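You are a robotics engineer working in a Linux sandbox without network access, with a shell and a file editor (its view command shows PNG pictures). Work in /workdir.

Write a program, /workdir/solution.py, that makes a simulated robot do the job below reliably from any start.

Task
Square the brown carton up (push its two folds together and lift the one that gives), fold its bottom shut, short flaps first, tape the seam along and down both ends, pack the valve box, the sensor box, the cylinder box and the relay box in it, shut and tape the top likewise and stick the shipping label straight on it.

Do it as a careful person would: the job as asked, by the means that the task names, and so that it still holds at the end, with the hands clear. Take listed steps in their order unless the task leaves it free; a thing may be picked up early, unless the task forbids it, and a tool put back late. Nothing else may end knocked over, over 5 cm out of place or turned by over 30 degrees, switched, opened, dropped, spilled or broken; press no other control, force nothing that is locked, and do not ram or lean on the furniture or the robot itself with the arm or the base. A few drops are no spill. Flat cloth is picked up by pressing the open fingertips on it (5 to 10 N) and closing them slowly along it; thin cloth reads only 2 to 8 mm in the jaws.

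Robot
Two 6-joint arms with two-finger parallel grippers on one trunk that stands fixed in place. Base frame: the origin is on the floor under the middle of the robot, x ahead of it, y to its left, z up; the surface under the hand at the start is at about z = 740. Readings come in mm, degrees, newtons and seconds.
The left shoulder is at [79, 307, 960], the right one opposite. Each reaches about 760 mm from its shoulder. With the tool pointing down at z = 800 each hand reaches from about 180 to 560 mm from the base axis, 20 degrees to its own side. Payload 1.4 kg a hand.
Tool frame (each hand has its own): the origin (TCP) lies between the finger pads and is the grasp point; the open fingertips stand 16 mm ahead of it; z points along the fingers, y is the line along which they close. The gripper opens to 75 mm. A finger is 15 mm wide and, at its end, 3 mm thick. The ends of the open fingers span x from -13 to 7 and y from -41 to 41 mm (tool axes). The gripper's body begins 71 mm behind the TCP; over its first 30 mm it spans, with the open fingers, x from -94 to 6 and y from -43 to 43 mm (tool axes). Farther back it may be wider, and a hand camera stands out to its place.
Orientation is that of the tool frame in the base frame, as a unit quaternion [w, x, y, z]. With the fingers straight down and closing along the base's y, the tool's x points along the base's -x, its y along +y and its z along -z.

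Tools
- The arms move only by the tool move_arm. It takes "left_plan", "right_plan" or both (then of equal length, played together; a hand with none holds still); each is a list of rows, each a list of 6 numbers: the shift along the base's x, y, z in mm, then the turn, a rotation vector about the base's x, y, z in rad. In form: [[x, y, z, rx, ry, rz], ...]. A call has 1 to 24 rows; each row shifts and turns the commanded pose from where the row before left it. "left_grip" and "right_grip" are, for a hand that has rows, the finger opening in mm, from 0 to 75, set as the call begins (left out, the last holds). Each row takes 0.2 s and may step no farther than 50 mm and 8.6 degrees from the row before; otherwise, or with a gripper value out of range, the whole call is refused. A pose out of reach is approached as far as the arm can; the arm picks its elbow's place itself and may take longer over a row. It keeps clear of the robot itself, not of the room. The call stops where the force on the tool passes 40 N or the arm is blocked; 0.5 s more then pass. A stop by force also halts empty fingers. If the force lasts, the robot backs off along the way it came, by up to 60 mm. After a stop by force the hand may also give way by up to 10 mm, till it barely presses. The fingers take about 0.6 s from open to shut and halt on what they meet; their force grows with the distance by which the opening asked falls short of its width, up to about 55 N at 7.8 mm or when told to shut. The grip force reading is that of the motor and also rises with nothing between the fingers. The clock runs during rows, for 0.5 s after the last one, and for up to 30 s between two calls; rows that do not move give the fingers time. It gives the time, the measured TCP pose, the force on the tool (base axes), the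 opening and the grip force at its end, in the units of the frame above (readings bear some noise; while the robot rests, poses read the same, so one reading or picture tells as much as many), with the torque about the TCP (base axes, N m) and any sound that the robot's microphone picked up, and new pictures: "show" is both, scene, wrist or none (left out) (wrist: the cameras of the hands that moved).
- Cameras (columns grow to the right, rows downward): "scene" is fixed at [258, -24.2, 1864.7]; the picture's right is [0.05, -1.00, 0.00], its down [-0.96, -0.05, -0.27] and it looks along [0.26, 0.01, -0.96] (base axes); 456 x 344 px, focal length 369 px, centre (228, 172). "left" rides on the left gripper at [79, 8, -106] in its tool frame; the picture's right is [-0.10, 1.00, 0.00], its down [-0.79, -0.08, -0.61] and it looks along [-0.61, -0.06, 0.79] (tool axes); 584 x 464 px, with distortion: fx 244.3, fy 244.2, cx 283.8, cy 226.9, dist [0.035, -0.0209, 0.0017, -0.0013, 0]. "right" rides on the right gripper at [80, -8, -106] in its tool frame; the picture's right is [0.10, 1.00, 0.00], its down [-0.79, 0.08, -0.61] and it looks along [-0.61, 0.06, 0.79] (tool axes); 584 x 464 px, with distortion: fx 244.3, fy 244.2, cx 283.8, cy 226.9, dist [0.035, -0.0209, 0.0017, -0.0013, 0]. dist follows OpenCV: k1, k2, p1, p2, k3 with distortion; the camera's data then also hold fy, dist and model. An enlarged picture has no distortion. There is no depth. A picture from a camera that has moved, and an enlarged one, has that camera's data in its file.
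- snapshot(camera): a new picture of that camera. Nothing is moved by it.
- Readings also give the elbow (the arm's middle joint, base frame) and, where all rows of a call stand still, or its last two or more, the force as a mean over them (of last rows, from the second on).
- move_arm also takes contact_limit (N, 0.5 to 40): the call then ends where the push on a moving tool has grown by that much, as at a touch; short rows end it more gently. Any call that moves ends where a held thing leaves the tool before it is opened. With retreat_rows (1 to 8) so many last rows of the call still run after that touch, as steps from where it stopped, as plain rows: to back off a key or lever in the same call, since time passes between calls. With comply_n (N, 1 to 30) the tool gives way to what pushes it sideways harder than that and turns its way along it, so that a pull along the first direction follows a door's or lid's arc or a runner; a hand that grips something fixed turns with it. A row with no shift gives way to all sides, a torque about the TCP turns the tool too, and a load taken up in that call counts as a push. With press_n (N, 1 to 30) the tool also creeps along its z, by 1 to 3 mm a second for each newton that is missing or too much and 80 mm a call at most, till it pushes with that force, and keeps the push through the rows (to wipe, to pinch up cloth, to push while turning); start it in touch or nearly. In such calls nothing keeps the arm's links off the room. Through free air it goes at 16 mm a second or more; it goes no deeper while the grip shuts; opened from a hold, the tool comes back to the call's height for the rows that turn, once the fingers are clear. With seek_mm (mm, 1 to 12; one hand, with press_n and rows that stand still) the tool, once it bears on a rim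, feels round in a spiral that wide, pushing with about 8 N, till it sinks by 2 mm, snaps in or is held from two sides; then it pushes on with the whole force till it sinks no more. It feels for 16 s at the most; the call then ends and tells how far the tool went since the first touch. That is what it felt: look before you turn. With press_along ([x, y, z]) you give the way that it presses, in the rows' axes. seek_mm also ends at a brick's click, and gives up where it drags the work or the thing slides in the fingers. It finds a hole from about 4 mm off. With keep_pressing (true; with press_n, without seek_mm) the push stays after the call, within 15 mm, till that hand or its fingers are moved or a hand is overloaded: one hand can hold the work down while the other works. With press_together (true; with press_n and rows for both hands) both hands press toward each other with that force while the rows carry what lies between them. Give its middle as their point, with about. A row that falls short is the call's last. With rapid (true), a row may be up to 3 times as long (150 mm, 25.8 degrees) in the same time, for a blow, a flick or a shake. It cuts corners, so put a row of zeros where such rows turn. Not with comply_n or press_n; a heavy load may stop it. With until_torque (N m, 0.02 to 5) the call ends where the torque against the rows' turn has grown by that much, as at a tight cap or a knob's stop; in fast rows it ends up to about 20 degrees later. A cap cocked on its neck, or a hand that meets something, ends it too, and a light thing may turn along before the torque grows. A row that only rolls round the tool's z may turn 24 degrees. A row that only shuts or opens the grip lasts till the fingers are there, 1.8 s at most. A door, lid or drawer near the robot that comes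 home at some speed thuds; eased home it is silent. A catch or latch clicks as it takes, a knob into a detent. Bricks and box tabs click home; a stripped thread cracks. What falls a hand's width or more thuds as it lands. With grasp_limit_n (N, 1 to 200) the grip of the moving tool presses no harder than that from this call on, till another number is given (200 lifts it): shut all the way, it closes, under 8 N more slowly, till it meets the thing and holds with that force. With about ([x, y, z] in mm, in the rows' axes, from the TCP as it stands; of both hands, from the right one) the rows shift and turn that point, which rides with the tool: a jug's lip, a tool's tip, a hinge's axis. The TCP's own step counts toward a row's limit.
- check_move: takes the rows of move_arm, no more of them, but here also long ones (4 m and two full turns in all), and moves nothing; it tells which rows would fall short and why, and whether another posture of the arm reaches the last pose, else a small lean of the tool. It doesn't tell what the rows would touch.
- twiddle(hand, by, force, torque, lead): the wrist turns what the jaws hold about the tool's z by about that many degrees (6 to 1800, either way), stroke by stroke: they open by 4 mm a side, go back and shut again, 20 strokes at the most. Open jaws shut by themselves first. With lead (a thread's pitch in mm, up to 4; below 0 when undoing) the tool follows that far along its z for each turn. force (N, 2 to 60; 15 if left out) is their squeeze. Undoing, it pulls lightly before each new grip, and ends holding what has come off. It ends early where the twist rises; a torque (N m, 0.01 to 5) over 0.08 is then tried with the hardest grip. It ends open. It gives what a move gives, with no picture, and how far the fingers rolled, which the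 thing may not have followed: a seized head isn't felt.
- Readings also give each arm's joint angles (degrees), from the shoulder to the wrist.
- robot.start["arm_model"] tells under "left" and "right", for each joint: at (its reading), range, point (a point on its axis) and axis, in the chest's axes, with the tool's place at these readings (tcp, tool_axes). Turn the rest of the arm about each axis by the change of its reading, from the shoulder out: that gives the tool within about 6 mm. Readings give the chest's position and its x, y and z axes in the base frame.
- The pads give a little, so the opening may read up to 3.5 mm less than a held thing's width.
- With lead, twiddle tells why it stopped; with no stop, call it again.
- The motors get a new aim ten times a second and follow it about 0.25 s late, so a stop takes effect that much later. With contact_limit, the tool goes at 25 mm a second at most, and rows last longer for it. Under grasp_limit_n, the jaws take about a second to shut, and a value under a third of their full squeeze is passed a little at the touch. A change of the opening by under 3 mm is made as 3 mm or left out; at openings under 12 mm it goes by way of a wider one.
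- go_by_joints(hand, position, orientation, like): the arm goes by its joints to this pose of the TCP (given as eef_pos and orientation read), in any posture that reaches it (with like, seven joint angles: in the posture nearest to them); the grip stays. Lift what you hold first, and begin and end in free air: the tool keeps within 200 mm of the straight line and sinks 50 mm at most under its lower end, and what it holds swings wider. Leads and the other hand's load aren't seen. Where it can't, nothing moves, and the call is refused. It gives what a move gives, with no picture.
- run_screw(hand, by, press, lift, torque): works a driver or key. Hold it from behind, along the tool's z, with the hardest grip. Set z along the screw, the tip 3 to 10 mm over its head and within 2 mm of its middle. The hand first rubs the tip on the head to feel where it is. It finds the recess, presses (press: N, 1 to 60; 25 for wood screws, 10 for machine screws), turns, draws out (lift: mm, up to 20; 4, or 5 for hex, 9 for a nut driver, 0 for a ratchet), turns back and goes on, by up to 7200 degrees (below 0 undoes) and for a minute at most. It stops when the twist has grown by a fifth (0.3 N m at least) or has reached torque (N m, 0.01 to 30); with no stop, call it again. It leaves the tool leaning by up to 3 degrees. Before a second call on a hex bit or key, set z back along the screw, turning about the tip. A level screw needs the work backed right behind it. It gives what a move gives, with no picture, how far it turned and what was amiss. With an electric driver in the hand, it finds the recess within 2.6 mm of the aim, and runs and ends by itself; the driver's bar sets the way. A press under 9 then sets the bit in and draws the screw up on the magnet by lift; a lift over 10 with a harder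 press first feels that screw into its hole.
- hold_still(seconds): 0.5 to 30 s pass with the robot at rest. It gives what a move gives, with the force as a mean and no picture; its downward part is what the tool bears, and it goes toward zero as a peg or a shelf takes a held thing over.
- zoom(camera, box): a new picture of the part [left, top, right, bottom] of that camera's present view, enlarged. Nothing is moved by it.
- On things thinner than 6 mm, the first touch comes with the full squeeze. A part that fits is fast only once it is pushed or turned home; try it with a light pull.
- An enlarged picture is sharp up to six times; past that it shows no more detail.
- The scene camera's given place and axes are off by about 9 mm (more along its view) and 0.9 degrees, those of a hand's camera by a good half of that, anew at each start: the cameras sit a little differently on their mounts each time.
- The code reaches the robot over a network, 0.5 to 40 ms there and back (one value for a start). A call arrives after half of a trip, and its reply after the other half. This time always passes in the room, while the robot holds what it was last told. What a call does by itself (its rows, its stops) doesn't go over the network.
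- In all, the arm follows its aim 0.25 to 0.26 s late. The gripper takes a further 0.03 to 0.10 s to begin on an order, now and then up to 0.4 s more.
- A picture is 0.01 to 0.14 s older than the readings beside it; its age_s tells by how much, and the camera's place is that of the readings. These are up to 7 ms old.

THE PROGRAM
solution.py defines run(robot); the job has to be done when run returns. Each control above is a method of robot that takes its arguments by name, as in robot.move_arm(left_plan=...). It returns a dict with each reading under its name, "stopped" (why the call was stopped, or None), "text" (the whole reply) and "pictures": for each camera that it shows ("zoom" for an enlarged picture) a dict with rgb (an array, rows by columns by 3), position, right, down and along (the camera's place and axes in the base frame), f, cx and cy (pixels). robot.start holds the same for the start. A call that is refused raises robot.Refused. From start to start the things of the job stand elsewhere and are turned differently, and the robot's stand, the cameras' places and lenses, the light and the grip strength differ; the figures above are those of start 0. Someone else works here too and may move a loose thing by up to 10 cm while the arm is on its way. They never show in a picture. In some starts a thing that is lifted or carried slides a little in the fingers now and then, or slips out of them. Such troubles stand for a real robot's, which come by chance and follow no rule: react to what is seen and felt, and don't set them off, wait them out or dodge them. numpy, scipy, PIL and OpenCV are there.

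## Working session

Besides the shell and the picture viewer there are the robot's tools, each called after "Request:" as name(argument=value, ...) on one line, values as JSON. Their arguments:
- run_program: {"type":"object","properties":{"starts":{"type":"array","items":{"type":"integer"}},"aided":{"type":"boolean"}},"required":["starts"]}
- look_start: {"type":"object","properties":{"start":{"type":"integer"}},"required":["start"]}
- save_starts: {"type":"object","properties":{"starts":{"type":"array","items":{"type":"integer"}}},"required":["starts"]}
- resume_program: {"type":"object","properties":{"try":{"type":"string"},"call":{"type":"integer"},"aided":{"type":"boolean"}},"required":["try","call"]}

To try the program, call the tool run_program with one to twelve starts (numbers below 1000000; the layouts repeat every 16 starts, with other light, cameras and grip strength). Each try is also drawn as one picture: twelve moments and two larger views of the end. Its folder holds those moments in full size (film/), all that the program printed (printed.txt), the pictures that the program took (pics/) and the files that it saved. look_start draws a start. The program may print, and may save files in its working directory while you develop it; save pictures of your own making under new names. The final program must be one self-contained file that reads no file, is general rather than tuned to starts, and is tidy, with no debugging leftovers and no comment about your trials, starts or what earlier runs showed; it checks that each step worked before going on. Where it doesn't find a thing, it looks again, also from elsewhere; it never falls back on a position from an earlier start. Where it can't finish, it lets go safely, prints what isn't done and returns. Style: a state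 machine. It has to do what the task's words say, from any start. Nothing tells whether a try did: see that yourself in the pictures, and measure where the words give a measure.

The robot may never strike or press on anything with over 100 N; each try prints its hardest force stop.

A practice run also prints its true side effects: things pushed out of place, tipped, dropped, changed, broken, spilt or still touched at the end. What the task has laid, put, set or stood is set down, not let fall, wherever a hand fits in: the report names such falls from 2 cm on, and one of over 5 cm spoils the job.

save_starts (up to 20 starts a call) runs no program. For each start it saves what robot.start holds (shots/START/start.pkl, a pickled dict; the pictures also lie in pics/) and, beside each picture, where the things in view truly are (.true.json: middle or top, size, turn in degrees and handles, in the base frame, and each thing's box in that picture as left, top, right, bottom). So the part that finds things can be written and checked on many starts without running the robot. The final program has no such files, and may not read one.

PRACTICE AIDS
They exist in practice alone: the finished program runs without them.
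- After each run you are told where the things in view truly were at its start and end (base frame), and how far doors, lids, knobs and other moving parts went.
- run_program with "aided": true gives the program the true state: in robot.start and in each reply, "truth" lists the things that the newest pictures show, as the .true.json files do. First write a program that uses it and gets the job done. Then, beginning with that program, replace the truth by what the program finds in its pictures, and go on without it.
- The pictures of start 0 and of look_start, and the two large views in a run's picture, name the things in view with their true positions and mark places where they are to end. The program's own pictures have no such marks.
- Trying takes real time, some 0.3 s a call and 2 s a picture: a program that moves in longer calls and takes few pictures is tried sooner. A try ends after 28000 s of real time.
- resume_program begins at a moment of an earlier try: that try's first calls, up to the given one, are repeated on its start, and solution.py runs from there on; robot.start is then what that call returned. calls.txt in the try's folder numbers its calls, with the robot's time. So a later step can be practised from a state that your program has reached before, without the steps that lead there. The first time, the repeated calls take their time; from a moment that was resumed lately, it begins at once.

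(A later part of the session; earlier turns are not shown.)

```bash
cd /workdir && wc -l src/*.py && cat src/e_strokes.py
```

```text
   127 src/a_geometry.py
   214 src/b_arms.py
   287 src/c_things.py
   224 src/d_room.py
   350 src/e_strokes.py
   394 src/f_eyes.py
   628 src/g_job.py
  2224 total
from d_room import *
# ---------------------------------------------------------------- strokes
# Most are given in a work frame: x along the carton to its left end, y toward the robot, z up.

ALONG, NEAR = AHEAD, LEFTWARD
END = HALF_LENGTH + BOARD
FLOOR = 2.5 * BOARD - 2 * HALF_HEIGHT
SHUT = {"left": 0, "right": 0}


def choices(*axes):
    """Every mix of the axes' values, led by a cost that grows with the place of each value in its axis."""
    return [(3.0 * sum(k for k, _ in mix), *(value for _, value in mix)) for mix in itertools.product(*map(enumerate, axes))]


def in_step(moments):
    return {hand: [moment[hand] for moment in moments] for hand in moments[0]}


def piece(ways, first, last=None):
    return {hand: way[first:last] for hand, way in ways.items()}


def pointing(lean, azimuth):
    """The direction that leans from straight down toward that azimuth."""
    return toward(-UP, toward(ALONG, NEAR, azimuth), lean)


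def touching(p, into, z, x, newtons=0.0):
    """The shut fingertips pressing at p on a face."""
    R = frame(ZERO, z, x)[:3, :3]
    bulge = 8.5 * abs(R[:, 0] @ into) + 3 * abs(R[:, 1] @ into)
    return Push(pose(p - bulge * into, R) @ pose(vec(1.5, 0, 0) - TIP), newtons * into)


def looking(hand, T):
    return Stroke("look from elsewhere", T, choices(), lambda: {hand: [pose()]}, {hand: 75})


# ---- taking, setting down and dragging; a grip is the tool's pose in the thing's frame

def grips(thing):
    leans = choices(thing.holds(), (0, 15, -15, 28, -28, 40, -38, 48))
    return [(cost, frame(hold, toward(-UP, -x, lean), x=x)) for cost, hold, lean in leans for x in (AHEAD, -AHEAD)]


def taking(thing, offers, spare=26.0):
    """Down on a thing with one of the (cost, hand, grip) offered; if the jaws come askew, they turn it as they shut."""
    def make(hand, grip, skew, cant):
        T = turned(grip, rad(vec(cant, 0, skew)), grip[:3, 3])
        return {hand: [shifted(T, 45 * UP - 20 * T[:3, 2]), shifted(T, 25 * UP), T, shifted(T, 45 * UP)]}
    options = [(cost + 0.5 * abs(skew) + 1.5 * abs(cant), hand, grip, skew, cant)
               for cost, hand, grip in offers for skew in (0, 8, -8, 16, -16, 24, -24) for cant in (0, 12, -12)]
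    return Stroke(f"take the {thing.name}", thing.T, options, make, dict.fromkeys(SIDE, min(thing.width + spare, 75)), touch=(thing.name, "table"))


def setting_down(thing, hand, grip, spots):
    def make(spot):
        return {hand: [shifted(spot @ grip, 45 * UP), shifted(spot @ grip, -2 * UP), shifted(spot @ grip, 55 * UP)]}
    return Stroke(f"set the {thing.name} down", pose(), spots, make, {hand: thing.width + 18}, ("table",), (thing.name,))


def dragging(tool, moves, newtons, drag):
    """Fingers that come down, press, and take along through these moves what lies under them."""
    way = [move @ tool for move in moves]
    pulls = [drag * level(b[:3, 3] - a[:3, 3] + 1e-3) for a, b in zip([tool] + way, way)]
    return ([shifted(tool, 35 * UP), tool, Push(tool, -newtons * UP)] + [Push(T, pull - newtons * UP) for T, pull in zip(way, pulls)]
            + [Push(way[-1], -newtons * UP), way[-1], shifted(way[-1], 45 * UP)])


def sliding(carton, goal):
    """Two fingers can turn the flat carton only while it moves, so they go in loops where the straight way is too short."""
    loops = max(round((8 * deg(norm(turn_between(carton.T, goal))) - norm(goal[:3, 3] - carton.p)) / 100 + 0.3), 0)
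    moves = [shifted(blend(carton.T, goal, t), bool(loops) * 17 * min(1, 6 * (1 - t)) * toward(AHEAD, LEFTWARD, 360 * loops * t)) @ inv(carton.T)
             for t in fractions(4 + 8 * loops)]

    def make(hand, offset, lean, azimuth):
        x = toward(AHEAD, LEFTWARD, azimuth)
        return {hand: dragging(touching(apply(carton.T, vec(offset, 6, 0)), -UP, toward(-UP, -x, lean), x).pose, moves, 8, 4)}
    options = [(*o, azimuth) for o in choices(("right", "left"), (0, 40), (0, 15, -15, 28)) for azimuth in range(0, 360, 30)]
    return Stroke("slide the flat carton", pose(), options, make, dict.fromkeys(SIDE, 75), touch=("carton", "table"))


# ---- squaring up, standing and turning the carton

BESIDE, OVERBENT = 14.0, 134.0
AT_GOAL, LETTING_BACK = -7, -4  # the moments of squaring with which its last two parts begin


def on_fold(hand, p, lean, away, force=ZERO):
    """The foremost corner of the shut fingertips at p, facing the other hand."""
    inward = -SIDE[hand] * ALONG
    corner = vec(7, -3 * SIDE[hand], 16)
    T = frame(p, rx(-rad(away)) @ toward(-UP, inward, lean), x=rx(-rad(away)) @ (NEAR + 0.2 * inward))
    return Push(T @ pose(-corner), force, corner)


def squaring(carton, goal):
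    """Down beside the folds, against them and round to square; then along to the goal and far past square, since it springs back.

    Until the right wall is steep, a fingertip would slide down it, so the side of the finger bears on its upper edge.
    """
    drift = inv(carton.fold()) @ goal

    def make(left_lean, left_away, right_lean, right_away):
        def moment(degrees, newtons, out=0.0, up=0.0):
            lifted = np.interp(degrees, (70, 95), (0, 1))
            leans = np.interp(degrees, (95, 130), (left_lean, 62)), np.interp(degrees, (10, 82, 112, 135, 160), (0, right_lean, 45, 45, 20))
            left = vec(15 * lifted * np.tan(rad(degrees - 90)), 0, BOARD + 15 * lifted)
            edge = vec(-2 * HALF_LENGTH - BOARD * np.sin(rad(degrees)), 0, BOARD) + 2 * HALF_WIDTH * toward(-ALONG, UP, degrees)
            right = edge + np.interp(degrees, (16, 70), (4, 14)) * toward(-UP, ALONG, min(leans[1], 90 - degrees))
            force = newtons * unit(left - right)
            down = 5 * (1 - lifted) if newtons else 0
            return {"left": on_fold("left", left + vec(out, 0, up), leans[0], left_away, vec(-force[0], 0, -down)),
                    "right": on_fold("right", right + vec(-out, 0, up), leans[1], right_away, force)}
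        first = max(carton.squareness, 2)
        arc = [m for m in ((3, 23), (6, 28), (10, 26), (16, 18), (25, 11), (40, 6), (58, 4), (70, 4), (82, 4), (95, 4)) if m[0] > first]
        here = in_step([moment(*m) for m in ((first, 0, BESIDE, 30), (first, 0, BESIDE), (first, 4), *arc)])
        there = in_step([moment(*m) for m in ((100, 4), (116, 4), (OVERBENT, 4), (116, 1), (100, 0), (90, 0, 20), (90, 0, 35, 30))])
        return {h: here[h] + placed(drift, there[h]) for h in SIDE}
    options = choices((38, 28), (12, 26, 38), (4, 12), (8, 22))
    return Stroke("square the carton", carton.fold(), options, make, SHUT, ("table",), ("carton",))


def standing(carton, spot):
    """The left hand pinches the uppermost bottom flap and stands the carton on its top flaps."""
    def make(dip, skew, along):
        a = carton.angles[0]
        edge = HALF_WIDTH * vec(-np.cos(a), np.sin(a), 0) + vec(along, BOARD + 1, 18 - HINGE["back"] - FLAP)
        pinch = frame(edge, toward(UP, -AHEAD, skew), x=AHEAD + UP)
        dipped = turned(pinch, rad(dip) * AHEAD, edge)
        flight = carton.flight(spot)[1:]
        return {"left": [carton.T @ shifted(dipped, -50 * rx(rad(dip)) @ UP), carton.T @ dipped,
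                         *(T @ pinch for T in flight), flight[-1] @ shifted(pinch, -30 * UP - 35 * pinch[:3, 2])]}
    options = choices((5, 0, 10, 15), (45, 55, 35, 62), (15, 35))
    return Stroke("stand the carton up", pose(), options, make, {"left": 44}, ignore=("carton",))


def carrying(carton, spot, roll):
    """Both hands press on the end walls and take the carton to the spot, rolling it on by that many quarters."""
    middle = pose(carton.p, rz(carton.yaw))
    moves = [T @ inv(carton.T) @ middle for T in carton.flight(spot, roll)]

    def way(hand, lean, slope):
        inward = -SIDE[hand] * ALONG
        corner = vec(-11 if hand == "left" else 7, 0, 16)
        T = frame(-END * inward, toward(inward, toward(-NEAR, -UP, slope), lean), x=-SIDE[hand] * inward) @ pose(-corner)
        off, press = shifted(T, -24 * inward), Push(T, 7 * inward, corner)
        spin = np.linspace(0, rad(36) * roll * (hand == "right"), len(moves))
        frames = [move @ pose(R=rx(-angle)) for move, angle in zip(moves, spin)]
        return placed(middle, [off, T, press]) + [placed(W, [press])[0] for W in frames] + placed(frames[-1], [T, off])

    def make(*aims):
        return {"left": way("left", *aims[:2]), "right": way("right", *aims[2:])}
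    options = choices((28, 35, 39), (45, 60, 30), (52, 60, 68), (30, 15, 45))
    return Stroke("carry the carton", pose(), options, make, {"left": 50, "right": 0}, ignore=("carton",))


# ---- flaps

LEAD = 16.0  # by how many degrees the finger's goal runs ahead of the flap; steps are (that angle, the push)
TO_THE_FLAP = [(-22, 0), (-3, 0)]
FOLDING = [(30, 6), (60, 6), (90, 6)]
OFF_THE_FLAP = [(80, 0), (55, 0), (35, 0), (22, 0, 20)]


def hinge_of(pair, hand):
    """The middle of the hinge on that hand's side, and the way out from there."""
    out, half = (SIDE[hand] * ALONG, HALF_LENGTH) if pair == SHORT else (-SIDE[hand] * NEAR, HALF_WIDTH)
    return (half + BOARD / 2) * out + (HINGE[pair[0]] - HALF_HEIGHT) * UP, out


def folding(carton, pair, hands, steps=TO_THE_FLAP + FOLDING + OFF_THE_FLAP):
    """These hands fold the flaps on their sides; a hand left over backs its wall with what the table's friction does not hold."""
    def make(left_lean, azimuth, right_lean, turn):
        def aims(degrees):
            if pair == LONG:
                return {"left": (pointing(left_lean, azimuth), ALONG), "right": (pointing(right_lean, -70), toward(ALONG, NEAR, turn))}
            steeper = 0.14 * max(degrees, 0)
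            return {"left": (pointing(left_lean - steeper, azimuth), -toward(ALONG, NEAR, azimuth)),
                    "right": (pointing(right_lean - steeper, 0) - turn * NEAR, NEAR)}

        def goal(hand, degrees, newtons, clear=0.0):
            hinge, out = hinge_of(pair, hand)
            lever = np.interp(degrees, (30, 80), (65, 57)) + clear
            face, push = toward(out, UP, degrees), -newtons * toward(out, UP, degrees - 6 * len(hands))
            if hand in hands:
                return touching(hinge + lever * toward(UP, -out, degrees) + BOARD / 2 * face, -face, *aims(degrees)[hand])._replace(force=push)
            away = np.interp(degrees, (-22, -3), (22, BOARD / 2)) + clear
            return touching(hinge + away * out - 12 * UP, -out, *aims(0)[hand], max(push @ (0.5 * UP - out) - 1, 0))
        return {hand: [goal(hand, *step) for step in steps] for hand in SIDE}
    options = (choices((55, 62, 48), (180, 190, 170), (45, 37), (0.5, 0.35, 0.7)) if pair == SHORT
               else choices((52, 44), (171, 160, 178, 150), (40, 48, 32), (110, 130, 90)))
    folded = tuple(f"carton {carton.wall_at(pair, hand)}" for hand in hands)
    others = [("card", T, half) for name, T, half in carton.blocks() if not name.startswith(folded)]
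    return Stroke("fold the flaps", carton.lid(), options, make, SHUT, ("card",), ("carton",), blocks=others)


def creasing(carton, wall):
    """Down over a folded short flap and its wall with open jaws, then out to the wall."""
    def make(lean, across):
        steps = ((100, 48), (100, 0), (103, -42), (109, -42))
        return {"right": [fingertips(vec(s * SIDE[wall], across, z), pointing(lean, -90), x=NEAR) for s, z in steps]}
    return Stroke("crease a short flap", carton.lid(), choices((0, 8, 16), (32, 24)), make, {"right": 66}, ignore=(f"carton {wall}",))


def holding_shut(carton):
    """The left hand's open fingers shut both long flaps and hold them."""
    def make(lean):
        return {"left": [touching(vec(62, 0, z), -UP, pointing(lean, 180), ALONG, newtons) for z, newtons in ((72, 0), (32, 6), (0, 16))]}
    return Stroke("hold the flaps shut", carton.lid(), choices((45, 53, 37)), make, {"left": 60}, ignore=("carton",))


# ---- tape: moments are (along, height, the handle's slope, push along, push up) of the roller's axis

BY_WALL = END + ROLLER_RADIUS
UP_AND_OVER = [(-BY_WALL - 25, -58, 95), (-BY_WALL, -58, 95, 5, 0), (-BY_WALL, -14, 95, 5, 0), (-BY_WALL, 2, 93, 2.5, 1),
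               (-END - 6, 26, 90), (-END + 17, 26, 90), (-END + 17, ROLLER_RADIUS, 90, 0.5, -2), (-END + 20, ROLLER_RADIUS, 90, 0.5, -7), (-14, ROLLER_RADIUS, 85, 0, -7)]
LEAN_FORWARD = [(0, ROLLER_RADIUS, 36, 0, -7)]
ON_TO_THE_END = [(92, ROLLER_RADIUS, 36, 0, -7)]
DOWN_THE_END = [(END, 11, 36, 0, -5), (BY_WALL - 1, 2, 36, 0, -2), (BY_WALL, -12, 36, -3, -1), (BY_WALL, -30, 36, -4.5, -1), (BY_WALL, -66, 36, -4.5, 0)]
CUT = [(BY_WALL, -65, 58, -4.5, 0)]
AWAY = [(BY_WALL + 10, -63, 58), (BY_WALL + 45, -50, 55)]
OFF = [(BY_WALL + 70, 45, 50)]
GUN_SHAPE = Gun().balls()


def taping_grips(gun):
    return [(cost, "right", frame(gun.holds()[0], toward(-UP, AHEAD, lean), x=AHEAD)) for cost, lean in choices((15, 25))]


def taping(carton, grasp, moments):
    """The roller along the seam; grasp is the gun in the tool frame."""
    def gun_at(s, z, slope, along=0.0, up=0.0):
        gun = frame(vec(s, 0, z), NEAR, x=-toward(ALONG, UP, slope)) @ pose(-ROLLER)
        return Push(gun @ inv(grasp), vec(along, 0, up), apply(grasp, ROLLER))

    def make():
        return {"right": [gun_at(*moment) for moment in moments]}
    return Stroke("tape the seam", carton.lid(), choices(), make, {}, ignore=("carton", "tape gun"), load=moved_balls(grasp, GUN_SHAPE))


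def steadying(carton, grasp):
    """The left hand bears on the far flap while the gun goes down the end."""
    def make(along, lean, azimuth, roll):
        z = pointing(lean, azimuth)
        return {"left": [touching(vec(along, -56, up), -UP, z, rot(rad(roll) * z) @ UP, newtons) for up, newtons in ((30, 0), (0, 0), (0, 18))]}
    options = choices((80, 90), (62, 50), (130, 140), (25, 5, 45))
    gun = taping(carton, grasp, ON_TO_THE_END + DOWN_THE_END + CUT + AWAY).swept()
    return Stroke("steady the carton", carton.lid(), options, make, {"left": 30}, ignore=("carton",), rest=(gun,))


# ---- packing

class Berth(NamedTuple):
    """Where a box goes in the lid's frame: it comes down at the first place across and is slid through the others."""
    along: float
    across: tuple
    floor: float = FLOOR


# The hand cannot reach the floor by the near wall, so the sensor box shoves the valve box there.
BERTHS = {"valve box": Berth(0, (12, 19)), "sensor box": Berth(0, (-42, 9, -48)),
          "cylinder box": Berth(-15, (-3,)), "relay box": Berth(0, (-40, -47), FLOOR + BOXES["sensor box"][3])}
HAND_FITS = -6.0  # where the TCP lies along the carton when the hand and its camera are midway between the short flaps


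def packing_grips(box):
    grip = frame(box.hold(HAND_FITS - BERTHS[box.name].along), -UP, x=AHEAD)
    return [(0, "right", pose(R=rz(turn)) @ grip) for turn in (0, np.pi)]


def reaching_in(across):
    """The way to point at that place on the floor, with the palm clear of the far wall and the wrist of the far flap."""
    return pointing(np.interp(across, (-48, -20, 19), (15, 8, 5)), -90)


def packing(carton, box):
    berth, middle = BERTHS[box.name], box.grasp[:3, 3]
    along = np.clip(berth.along - middle[0], HAND_FITS - 4, HAND_FITS + 4)

    def at(across, lift):
        z = reaching_in(across)
        return frame(vec(along, across, berth.floor + box.half[2] - box.half[1] * z[1] + lift), z, x=ALONG) @ pose(-middle[2] * UP)

    def make(lean):
        over, inside = (frame(vec(along, across, z), pointing(lean + 4, -90), x=ALONG) for across, z in ((0, FLAP + 45), (berth.across[0] / 2, 10)))
        down = at(berth.across[-1], 1)
        return {"right": [over, inside, at(berth.across[0], 38), *(at(across, 8) for across in berth.across), down, down @ pose(-35 * UP), inside, over]}
    return Stroke(f"pack the {box.name}", carton.lid(), choices((0, 8)), make, {}, ignore=("carton", "table", *BOXES))


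def in_the_sweep(box, wall):
    """How far a packed box reaches into the way that this wall's short flap takes when it is creased."""
    T = box.stowed
    depth = HINGE[wall] - HALF_HEIGHT - T[2, 3] - box.half[2]
    free = HALF_LENGTH - np.sqrt(max(FLAP ** 2 - depth ** 2, 0))
    return SIDE[wall] * T[0, 3] + np.abs(T[0, :3]) @ box.half - free


def nudging(carton, box, distance):
    """Shut fingers reach in between the short flaps and drag a packed box along."""
    T = box.stowed

    def make():
        tool = fingertips(vec(4 - distance / 2, T[1, 3], T[2, 3] + box.half[2]), pointing(T[1, 3] / 4, 90), x=ALONG)
        way = dragging(tool, [pose(t * distance * ALONG) for t in (0.2, 1)], 6, 2)
        clear = pose((tool[2, 3] - FLAP) * UP)
        return {"right": [way[0] @ clear, *way, way[-1] @ clear]}
    return Stroke(f"shift the {box.name}", carton.lid(), choices(), make, {"right": 0}, ignore=("carton",))


# ---- label

LABEL_PLACE = pose(vec(0, 41, 0), rz(np.pi))
LABEL_PINCH = vec(15 - LABEL[0], 0, 0)


def label_grip(dip, skew, roll):
    return frame(LABEL_PINCH, toward(toward(AHEAD, LEFTWARD, skew), -UP, dip), y=roll * UP) @ pose(vec(3, 0, 0) - TIP)


def peeling(feeder, carton):
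    """Jaws over and under the label's free end, then up and away; the last pose only shows that it can be laid."""
    label = feeder.T @ feeder.offered()

    def make(dip, skew, roll):
        T = label_grip(dip, skew, roll)
        back = -level(T[:3, 2])
        laid = inv(label) @ carton.lid() @ LABEL_PLACE @ shifted(T, 30 * UP)
        return {"left": [shifted(T, 42 * back), T, shifted(T, 5 * back + 15 * UP), shifted(T, 25 * back + 70 * UP), laid]}
    options = choices((15, 20, 10, 25), (0, -15, -30, 15, -45, 30, -55), (1, -1))
    return Stroke("peel the label", label, options, make, {"left": 30}, touch=("feeder",))


def labelling(carton, label):
    """The left hand lays the label, the right one presses its far end, the left slides out and the right dabs the rest down."""
    lid, tool = carton.lid(), label.T @ inv(label.grasp)
    flat = pose(apply(label.T, LABEL_PINCH), rz(label.yaw)) @ pose(-LABEL_PINCH)
    laid = LABEL_PLACE @ inv(flat) @ tool

    def make(lean, azimuth, roll):
        def dab(s, z, newtons=0):
            return touching(vec(s, LABEL_PLACE[1, 3], z), -UP, pointing(lean, azimuth), toward(ALONG, NEAR, roll), newtons)
        left = [shifted(laid, vec(s, 0, z)) for s, z in ((-3, 55), (-3, 30), (0, 7), (0, 7), (0, 7), (30, 9), (110, 50))]
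        right = [dab(-115, 45), dab(-100, 40), dab(-32, 25), dab(-32, 0), dab(-32, 0, 7), dab(-32, 0, 7), dab(-32, 0, 7), dab(-32, 15)]
        right += [goal for s in (-5, 20, 42) for goal in (dab(s, 15), dab(s, 0), dab(s, 0, 7), dab(s, 15))]
        return {"left": left, "right": right + [dab(30, 50)]}
    options = choices((25, 35, 15), (-60, -30, -90), (135, 90, 180))
    return Stroke("lay the label", lid, options, make, {"right": 0}, ignore=("carton",))
```

```bash
cd /workdir && sed -n 1,420p src/g_job.py
```

```text
from f_eyes import *
# ---------------------------------------------------------------- the job

PARKED = {"left": frame(vec(270, 400, 975), -UP, x=vec(-0.6, 0.8, 0)), "right": frame(vec(130, -600, 975), -UP, x=-AHEAD)}
LOOKOUTS = [(hand, frame(vec(400, y, 1000), toward(-UP, AHEAD, 25), x=-AHEAD)) for hand, y in (("right", -620), ("left", 200), ("right", -220))]
LOOSE = ("carton", *BOXES)
STEPS = ["carton squared", "bottom shut", "bottom taped", "boxes packed", "top shut", "top taped", "tape gun put back", "label stuck on"]


def spots_around(x, y, yaw, xs, ys, yaws, height=0.0, per_degree=2.0):
    """Poses on a grid over the table, each led by its cost, the nearest to the one wished for first."""
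    grid = sorted((np.hypot(a - x, b - y) + per_degree * abs(wrap(c - yaw, 360)), a, b, c) for a in xs for b in ys for c in yaws)
    return ((cost / 10, pose(vec(a, b, TABLE + height), rz(rad(c)))) for cost, a, b, c in grid)


def spots_near(T):
    """Poses that still count as that place, each led by its cost."""
    return [(abs(turn) / 2 + norm(shift) / 3, shifted(turned(T, rad(turn) * UP, T[:3, 3]), shift))
            for turn in (0, 7, -7, 14, -14, 19) for shift in (ZERO, vec(-14, 10, 0), vec(-24, 16, 0))]


def first_spot(spots, good, purpose):
    spot = next((T for _, T in spots if good(T)), None)
    require(spot is not None, f"no room to {purpose}")
    return spot


class Skills:
    """What the states of the job share: getting to things, looking at them, taking them and setting them down."""

    def __init__(self, arms, world, eyes):
        self.arms, self.world, self.eyes = arms, world, eyes
        self.mover = Mover(arms, world)
        self.carton, self.gun, self.label = world.carton, world.gun, world.label
        self.taken_from, self.chosen = {}, None

    def go(self, goals, grip=None):
        """Takes these hands to their goals, and an idle one out of the way."""
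        idle = {h: T for h, T in PARKED.items() if not self.world.held(h) and not self.arms.goal[h].force.any()}
        self.mover.travel({**idle, **goals}, grip)

    def park(self):
        self.go({})

    def find(self, *things):
        """Looks for the things with the hands out of the way, then with the hands' cameras from elsewhere."""
        self.park()
        missing = self.eyes.look(things, everywhere=True)
        for hand, T in LOOKOUTS:
            if missing and self.mover.can(looking(hand, T), 10):
                self.go({hand: T}, {hand: 75})
                missing = self.eyes.look(missing, [hand], everywhere=True)
        require(not missing, "cannot find the " + " and the ".join(thing.name for thing in missing))

    def approach(self, build, thing, *more, also=()):
        """Brings the hands to the start of a stroke on a thing, looks at it from there and gives the stroke's ways."""
        for _ in range(3):
            stroke = build(thing, *more)
            self.chosen = self.mover.choose(stroke)
            starts = {h: way[0].pose for h, way in stroke.ways(self.chosen).items()}
            self.go(starts, {h: stroke.grip[h] for h in starts if h in stroke.grip})
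            require(not self.eyes.look([thing, *also], starts), f"the {thing.name} is not where it was")
            stroke = build(thing, *more)
            ways = stroke.ways(self.chosen)
            moved = max(span(starts[h], ways[h][0].pose, 25, 12) for h in ways)
            if moved < 1 and self.mover.slack(stroke, self.chosen, self.mover.room(stroke)) > -6:
                if moved > 0.25:
                    self.arms.move(piece(ways, 0, 1))
                return ways
        raise Trouble(f"cannot get ready to {stroke.what}")

    def best_taking(self, thing, offers, need=5.0):
        """The widest spare opening with which the thing can be taken; None if it cannot."""
        return next((spare for spare in (32, 22, 14) if self.mover.can(taking(thing, offers, spare), need)), None)

    def handy(self, thing, offers):
        """Whether the thing can be taken there easily, with the jaws square to it."""
        return self.mover.can(taking(thing, offers)._replace(options=[(*offer, 0, 0) for offer in offers]), 16)

    def take(self, thing, offers):
        ways = self.approach(taking, thing, offers, self.best_taking(thing, offers) or 14)
        hand, grip = self.chosen[:2]
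        self.arms.move(piece(ways, 1, 3), mm=18)
        require(-7 < self.arms.grip(hand, 0, thing.squeeze) - thing.width < 13, f"the grip missed the {thing.name}")
        self.taken_from[thing] = thing.T
        self.hold(hand, thing, inv(grip))
        self.arms.move(piece(ways, 3), mm=18)
        require(abs(self.arms.opening(hand) - thing.width) < 6, f"the {thing.name} does not sit in the jaws")

    def hold(self, hand, thing, grasp):
        thing.hand, thing.grasp = hand, grasp
        self.arms.weight[hand] = (thing.weight, apply(grasp, thing.balance))

    def let_go(self, thing, spare):
        hand, thing.hand = thing.hand, None
        thing.T = self.arms.now(hand) @ thing.grasp
        self.arms.weight[hand] = (0.0, ZERO)
        self.arms.play({hand: [self.arms.aim(hand)] * 2}, {hand: min(self.arms.opening(hand) + spare, 75)})

    def set_down(self, thing, spots):
        hand = thing.hand
        stroke = setting_down(thing, hand, inv(thing.grasp), spots)
        spot, = self.mover.choose(stroke)
        above, down, off = stroke.ways([spot])[hand]
        self.go({hand: above.pose})
        self.arms.move({hand: [down, Push(down.pose, -(thing.weight + 1) * UP, self.arms.weight[hand][1])]}, mm=14)
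        self.let_go(thing, 20)
        thing.T = spot
        self.arms.move({hand: off}, mm=22)

    def free_spots(self, thing, spots, zone=(), margin=18.0):
        """Those of the spots that lie on the table, clear of the other things and of the zone."""
        room, shape = Room(self.world.blocks() + list(zone), ignore=(thing.name, "table")), thing.balls()
        for cost, T in spots:
            if T[0, 3] > self.world.near + 35 and T[1, 3] < self.world.left - 30 and room.gap(moved_balls(T, shape)) > margin:
                yield cost, T

    def round_trips(self, thing, offers, spots):
        """Those of the (cost, hand, grip) that can both take the thing and set it down at one of the spots."""
        return [(cost, hand, grip) for cost, hand, grip in offers if self.mover.can(taking(thing, [(0, hand, grip)], 14), -4)
                and self.mover.can(setting_down(thing, hand, grip, spots), 8)]

    def relocate(self, thing, spots, hands=tuple(SIDE)):
        spots = list(itertools.islice(spots, 70))
        self.take(thing, self.round_trips(thing, [(cost, hand, grip) for hand in hands for cost, grip in grips(thing)], spots))
        self.set_down(thing, spots)

    def put_back(self, thing):
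        place = self.taken_from[thing]
        self.set_down(thing, [(0, place), *self.free_spots(thing, spots_near(place), margin=2)])

    def back_off(self):
        """After a mishap: takes all force off the hands, lets go of what they pinch and draws them back."""
        arms = self.arms
        for hand in SIDE:
            arms.ease(hand)
        arms.play({hand: [arms.aim(hand)] for hand in SIDE})
        for hand in SIDE:
            thing, here = self.world.held(hand), arms.aim(hand)
            if thing and arms.opening(hand) < thing.width / 2:
                self.let_go(thing, 30)
            elif not thing and arms.pinching(hand):
                arms.grip(hand, min(arms.opening(hand) + 35, 75))
            for rise, back in ((60, 30), (30, 30), (30, 0), (0, 30)):
                T = shifted(here, rise * UP - back * here[:3, 2])
                if here[2, 3] < 970 and ik(hand, T)[1] > 0:
                    with contextlib.suppress(Trouble):
                        arms.move({hand: T}, mm=20)
                        break

    def empty_hands(self):
        """Sets what the hands hold down where it came from."""
        for thing in filter(None, map(self.world.held, SIDE)):
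            if thing is not self.label:
                self.eyes.look([thing], [thing.hand])
                self.put_back(thing)


class Job(Skills):
    """The state machine: each state is a method that does one step, checks it and returns the next state."""

    def __init__(self, arms, world, eyes):
        super().__init__(arms, world, eyes)
        self.state, self.end = self.survey, BOTTOM
        self.visits, self.mishaps = Counter(), Counter()
        self.done, self.packed, self.folded, self.creased = set(), [], set(), set()
        self.gun_home = self.flat_spot = self.open_spot = self.standing_spot = self.taping_spot = self.packing_spot = None
        self.spot = None  # where the squared carton ought to stand by now

    def run(self):
        shaken = False
        while self.state:
            step = (self.state.__name__, self.end, len(self.packed))
            self.visits[step] += 1
            try:
                if shaken:
                    self.recover()
                    shaken = False
                if self.visits[step] > 10 or self.mishaps[step] > 4:
                    break
                self.state = self.state()
            except (Trouble, self.arms.robot.Refused) as trouble:
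                print(f"{step[0]}: {trouble}")
                self.mishaps[step] += 1
                shaken = True
                if self.mishaps[step] > 6:
                    break
        missing = [step for step in STEPS if step not in self.done]
        print("not done: " + ", ".join(missing) if missing else "all done")

    def recover(self):
        """Frees the hands, finds everything afresh and puts the work place in order."""
        self.back_off()
        if self.flat_spot is not None:
            self.eyes.look([self.carton], SIDE, everywhere=True)
        self.park()
        self.empty_hands()
        self.park()
        for hand in SIDE:
            self.arms.start_afresh(hand)
        if self.flat_spot is not None:
            self.eyes.look([self.gun, *self.unpacked()], everywhere=True)
            self.find(self.carton)
        if self.spot is not None:
            self.clear_zone()
            if self.astray(14, 4) and self.mover.can(carrying(self.carton, self.spot, 0), -4):
                self.carry(self.spot, 0)

    def unpacked(self):
        return [box for box in self.world.boxes if box not in self.packed]

    def astray(self, mm, degrees):
        return span(self.carton.T, self.on_spot(self.spot, self.carton.quarters).T, mm, degrees) > 1

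    # ---- getting ready

    def survey(self):
        self.find(self.carton, self.world.feeder, *self.world.boxes)
        require(self.eyes.find_table(), "cannot find the back of the table")
        self.find(self.gun)
        self.gun_home = self.gun.T
        places = range(400, 500, 10), range(-270, -60, 20)
        self.standing_spot = first_spot(spots_around(430, -130, 118, *places, (106, 112, 118)), self.good_for_folding, "fold the flaps")
        self.taping_spot = first_spot(spots_around(455, -150, 128, *places, (125, 128, 131)), self.good_for_taping, "tape the carton")
        self.packing_spot = first_spot(spots_around(440, -230, 112, *places, (104, 112, 120)), self.good_for_packing, "pack the carton")
        folds = range(330, 540, 15), range(-270, 40, 20), range(76, 125, 8)
        self.open_spot = first_spot(spots_around(450, min(self.world.left - 330, -70), 92, *folds), self.good_for_standing, "stand the carton up")
        self.flat_spot = first_spot(spots_around(*self.open_spot[:2, 3], 92, *folds), self.good_for_squaring, "square the carton")
        return self.slide

    def on_spot(self, spot, quarters):
        carton = self.carton.opened(90)
        return carton.at(carton.resting(spot[:3, 3], heading(spot[:3, 0]), quarters))

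    def clear_of_fixtures(self, carton, margin):
        return Room(self.world.blocks(), ignore=("table", *LOOSE)).gap(moved_balls(carton.T, carton.balls())) > margin

    def fits(self, carton):
        return carton.p[0] > self.world.near + 80 and self.clear_of_fixtures(carton, 10)

    def can_fold(self, carton, pair, need):
        carton = carton.at(carton.T)
        carton.set_flaps(SHORT, carton.upper, 94 * (pair == LONG))
        halfway = carton.at(carton.T)
        halfway.set_flaps([carton.wall_at(pair, "left")], carton.upper, SPRUNG[pair])
        return all(self.mover.can(folding(c, pair, hand), need, LOOSE) for hand, c in zip(SIDE, (carton, halfway)))

    def can_tape(self, carton, need, ignore=()):
        grasp = inv(taping_grips(self.gun)[0][2])
        strokes = taping(carton, grasp, UP_AND_OVER + DOWN_THE_END + CUT + AWAY + OFF), steadying(carton, grasp)
        return all(self.mover.can(stroke, need, ignore) for stroke in strokes)

    def good_for_taping(self, spot):
        cartons = [self.on_spot(spot @ pose(R=rz(rad(turn))), quarters) for turn in (-3, 4) for quarters in (0, 2)]
        return (all(self.fits(c) and self.can_tape(c, 7, LOOSE) and self.can_fold(c, LONG, 6) for c in cartons)
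                and self.mover.can(carrying(cartons[-1], self.standing_spot, 1), 0, LOOSE))

    def good_for_folding(self, spot, quarters=2):
        carton = self.on_spot(spot, quarters)
        return self.fits(carton) and self.can_fold(carton, SHORT, 8) and all(self.mover.can(creasing(carton, wall), 10, LOOSE) for wall in SHORT)

    def good_for_packing(self, spot):
        return self.good_for_folding(spot, 0) and self.mover.can(carrying(self.on_spot(self.standing_spot, 3), spot, 1), 10, LOOSE)

    def flat_at(self, fold):
        return self.carton.at(fold @ inv(self.carton.fold()) @ self.carton.T)

    def lies_on_table(self, carton):
        return min(apply(carton.T, vec(s, 0, 0))[0] for s in (-200, 200)) > self.world.near + 25

    def good_for_standing(self, fold):
        flat = self.flat_at(fold)
        stroke = squaring(flat, fold)
        return (self.lies_on_table(flat) and all(self.clear_of_fixtures(flat.opened(degrees), 4) for degrees in (100, OVERBENT))
                and self.mover.can(stroke._replace(make=lambda *option: piece(stroke.make(*option), AT_GOAL)), 10, LOOSE)
                and self.mover.can(standing(flat.opened(90), self.standing_spot), 2, LOOSE))

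    def good_for_squaring(self, fold):
        flat = self.flat_at(fold)
        on_the_way = [self.carton.at(blend(self.carton.T, flat.T, t)) for t in (0.35, 0.7, 1)]
        return (self.lies_on_table(flat) and all(self.clear_of_fixtures(c, -4) for c in on_the_way)
                and self.mover.can(squaring(flat, self.open_spot), 10, LOOSE))

    def zone(self):
        """The blocks over the table that the carton and the hands beside it still need."""
        blocks = [("work", spot @ pose(vec(30, 15, 0)), vec(170, 110, 100)) for spot in (self.standing_spot, self.taping_spot, self.packing_spot)]
        if "carton squared" not in self.done:
            blocks += self.mover.low_parts(squaring(self.flat_at(self.flat_spot), self.open_spot), LOOSE)
            folds = [blend(self.carton.fold(), self.flat_spot, t) for t in (0.3, 0.65, 1)] + [self.open_spot]
            blocks += [block for fold in folds for block in self.flat_at(fold).blocks()] + self.flat_at(self.open_spot).opened(OVERBENT + 10).blocks()
        return blocks

    def box_spots(self, box, zone=()):
        """Free spots for a box, the roomy ones first."""
        for margin in (18, 8):
            spots = spots_around(370, 20, 0, range(250, 680, 22), range(-100, 340, 22), range(0, 360, 30), box.half[2], 0)
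            yield from self.free_spots(box, spots, zone, margin)

    def clear_zone(self):
        zone = self.zone()
        for _ in BOXES:
            in_the_way = [box for box in self.unpacked() if Room(zone).gap(moved_balls(box.T, box.balls())) < 3]
            in_the_way.sort(key=lambda box: -box.half[0])
            if in_the_way:
                box = in_the_way[sum(self.mishaps.values()) % len(in_the_way)]
                self.relocate(box, self.box_spots(box, zone))

    def slide(self):
        """Gets the flat carton to where both hands reach its folds; the longer that takes, the less exact it need be."""
        near = span(self.carton.fold(), self.flat_spot, 25, 7) < self.visits["slide", self.end, 0]
        if near and self.lies_on_table(self.carton) and self.mover.can(squaring(self.carton, self.open_spot), ignore=LOOSE):
            self.flat_spot = self.carton.fold()
            self.clear_zone()
            return self.square
        self.clear_zone()
        goal = self.flat_at(self.flat_spot).T
        self.arms.move(piece(self.approach(sliding, self.carton, goal), 1), mm=14, degrees=3)
        self.carton.T = goal
        self.find(self.carton)
        return self.slide

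    # ---- squaring up

    def square(self):
        arms, carton = self.arms, self.carton
        if carton.squareness > 79:
            self.done.add("carton squared")
            return self.stand
        if carton.squareness < 4 and not self.mover.can(squaring(carton, self.open_spot), -4):
            return self.slide
        ways = self.feel_for_folds(self.approach(squaring, carton, self.open_spot))
        carton.pushed = True
        arms.move(piece(ways, 2, AT_GOAL), mm=10, degrees=4)
        if norm(arms.tip("left") - arms.tip("right")) > 330:
            arms.move({h: way[2::-1] for h, way in ways.items()}, mm=15)
            raise Trouble("the carton did not give")
        carton.become(self.flat_at(self.open_spot).opened(90))
        arms.move(piece(ways, AT_GOAL, LETTING_BACK), mm=14, degrees=5)
        arms.wait(14.5)  # the folds set slowly
        arms.move(piece(ways, LETTING_BACK), mm=14, degrees=5)
        self.find(carton)
        return self.square

    def feel_for_folds(self, ways):
        """Sets both hands on the table and pushes the carton against the left one; gives the ways, set right by what was felt."""
        arms, along = self.arms, self.carton.T[:3, 0]
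        flat = self.carton.squareness < 4
        down = {"left": ways["left"][1], "right": placed(pose(-4 * flat * UP), ways["right"])[1]}
        arms.move({h: [goal, goal._replace(force=-4 * UP * (flat or h == "left"))] for h, goal in down.items()}, mm=10)
        shift = {"left": BESIDE * along - arms.lag("left")}
        shift["right"] = (shift["left"] @ along) * along + flat * (2 - arms.lag("right")[2]) * UP
        ways = {h: placed(pose(shift[h]), way[:AT_GOAL]) + placed(pose(shift[h] * UP), way[AT_GOAL:]) for h, way in ways.items()}
        arms.move({"right": placed(pose(-BESIDE * along), ways["right"])[1]})
        arms.move(piece(ways, 2, 3), mm=7)
        require(not flat or 360 < (arms.tip("left") - arms.tip("right")) @ along < 398, "the fingers missed the folds")
        return ways

    def stand(self):
        carton = self.carton
        if carton.quarters == 2:
            self.spot = self.standing_spot
            return self.fold_short_flaps
        require(carton.quarters == 1, "the carton has fallen over")
        ways = self.approach(standing, carton, self.standing_spot)
        self.arms.move(piece(ways, 1, 2), mm=16)
        require(1.5 < self.arms.grip("left", 0) < 6, "the pinch missed the flap")
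        self.arms.move(piece(ways, 2, -1), mm=20, degrees=5)
        self.arms.grip("left", 34)
        self.arms.move(piece(ways, -1), mm=18)
        carton.T = self.on_spot(self.standing_spot, 2).T
        self.find(carton)
        return self.stand

    # ---- shutting an end

    def on_flap(self, pair, hand):
        """The flap's angle as this hand's fingertips show it."""
        hinge, out = hinge_of(pair, hand)
        p = apply(inv(self.carton.lid()), self.arms.tip(hand)) - hinge
        degrees = max(deg(np.arctan2(-p @ out, p[2]) + 5 / np.hypot(p @ out, p[2])), 0)
        self.carton.set_flaps([self.carton.wall_at(pair, hand)], self.end, degrees)
        return degrees

    def fold(self, pair, hands, final, newtons):
        """Flaps differ, the arms are soft and the carton slides, so each push starts from where they have got to."""
        arms, carton = self.arms, self.carton
        arms.move(piece(self.approach(folding, carton, pair, hands), 1, 2), mm=10)
        first, sag = carton.at(carton.T), {hand: pose(arms.lag(hand) * UP) for hand in SIDE}
        steps, got = {hand: [(0, newtons + 0.5 * SIDE[hand])] for hand in hands}, dict.fromkeys(hands, 0)

        def follow(mm):
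            ways = folding(first, pair, hands, steps[hands[0]]).ways(self.chosen)
            ways.update({hand: placed(sag[hand], folding(carton, pair, hands, steps[hand]).ways(self.chosen)[hand]) for hand in hands})
            arms.move(ways, mm=mm)
        for _ in range(13):
            for hand, [(aim, push)] in steps.items():
                steps[hand] = [(min(got[hand] + LEAD, min(got.values()) + 1.5 * LEAD, final), np.clip(push + 0.1 * (aim - got[hand]), newtons - 1, 11))]
            follow(10)
            if len(hands) == 1:
                out = first.lid()[:3, :3] @ hinge_of(pair, OTHER[hands[0]])[1]
                carton.T = shifted(first.T, max(-arms.lag(OTHER[hands[0]]) @ out, 0) * out)
            elif min(self.on_flap(pair, hand) for hand in hands) < final - 5:
                self.eyes.look([carton], ["left"])
            got = {hand: self.on_flap(pair, hand) for hand in hands}
            if min(got.values()) > final - 9 or norm(carton.p - first.p) > 45 or max(norm(arms.lag(hand)) for hand in hands) > 40:
                break
        if min(got.values()) < final - 22:
            arms.move({hand: arms.now(hand) for hand in SIDE})
            arms.move({hand: shifted(arms.aim(hand), (carton.lid()[2, 3] + FLAP + 12 - arms.tip(hand)[2]) * UP) for hand in hands}, mm=14)
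            raise Trouble("the flaps did not fold")
        steps = dict.fromkeys(hands, [(final, newtons + 1)] + OFF_THE_FLAP)
        follow(14)
        carton.set_flaps([carton.wall_at(pair, hand) for hand in hands], self.end, SPRUNG[pair])

    def fold_short_flaps(self):
        for hand in SIDE:
            if hand not in self.folded:
                self.fold(SHORT, [hand], 112, 4.5)
                self.folded.add(hand)
        return self.crease
```

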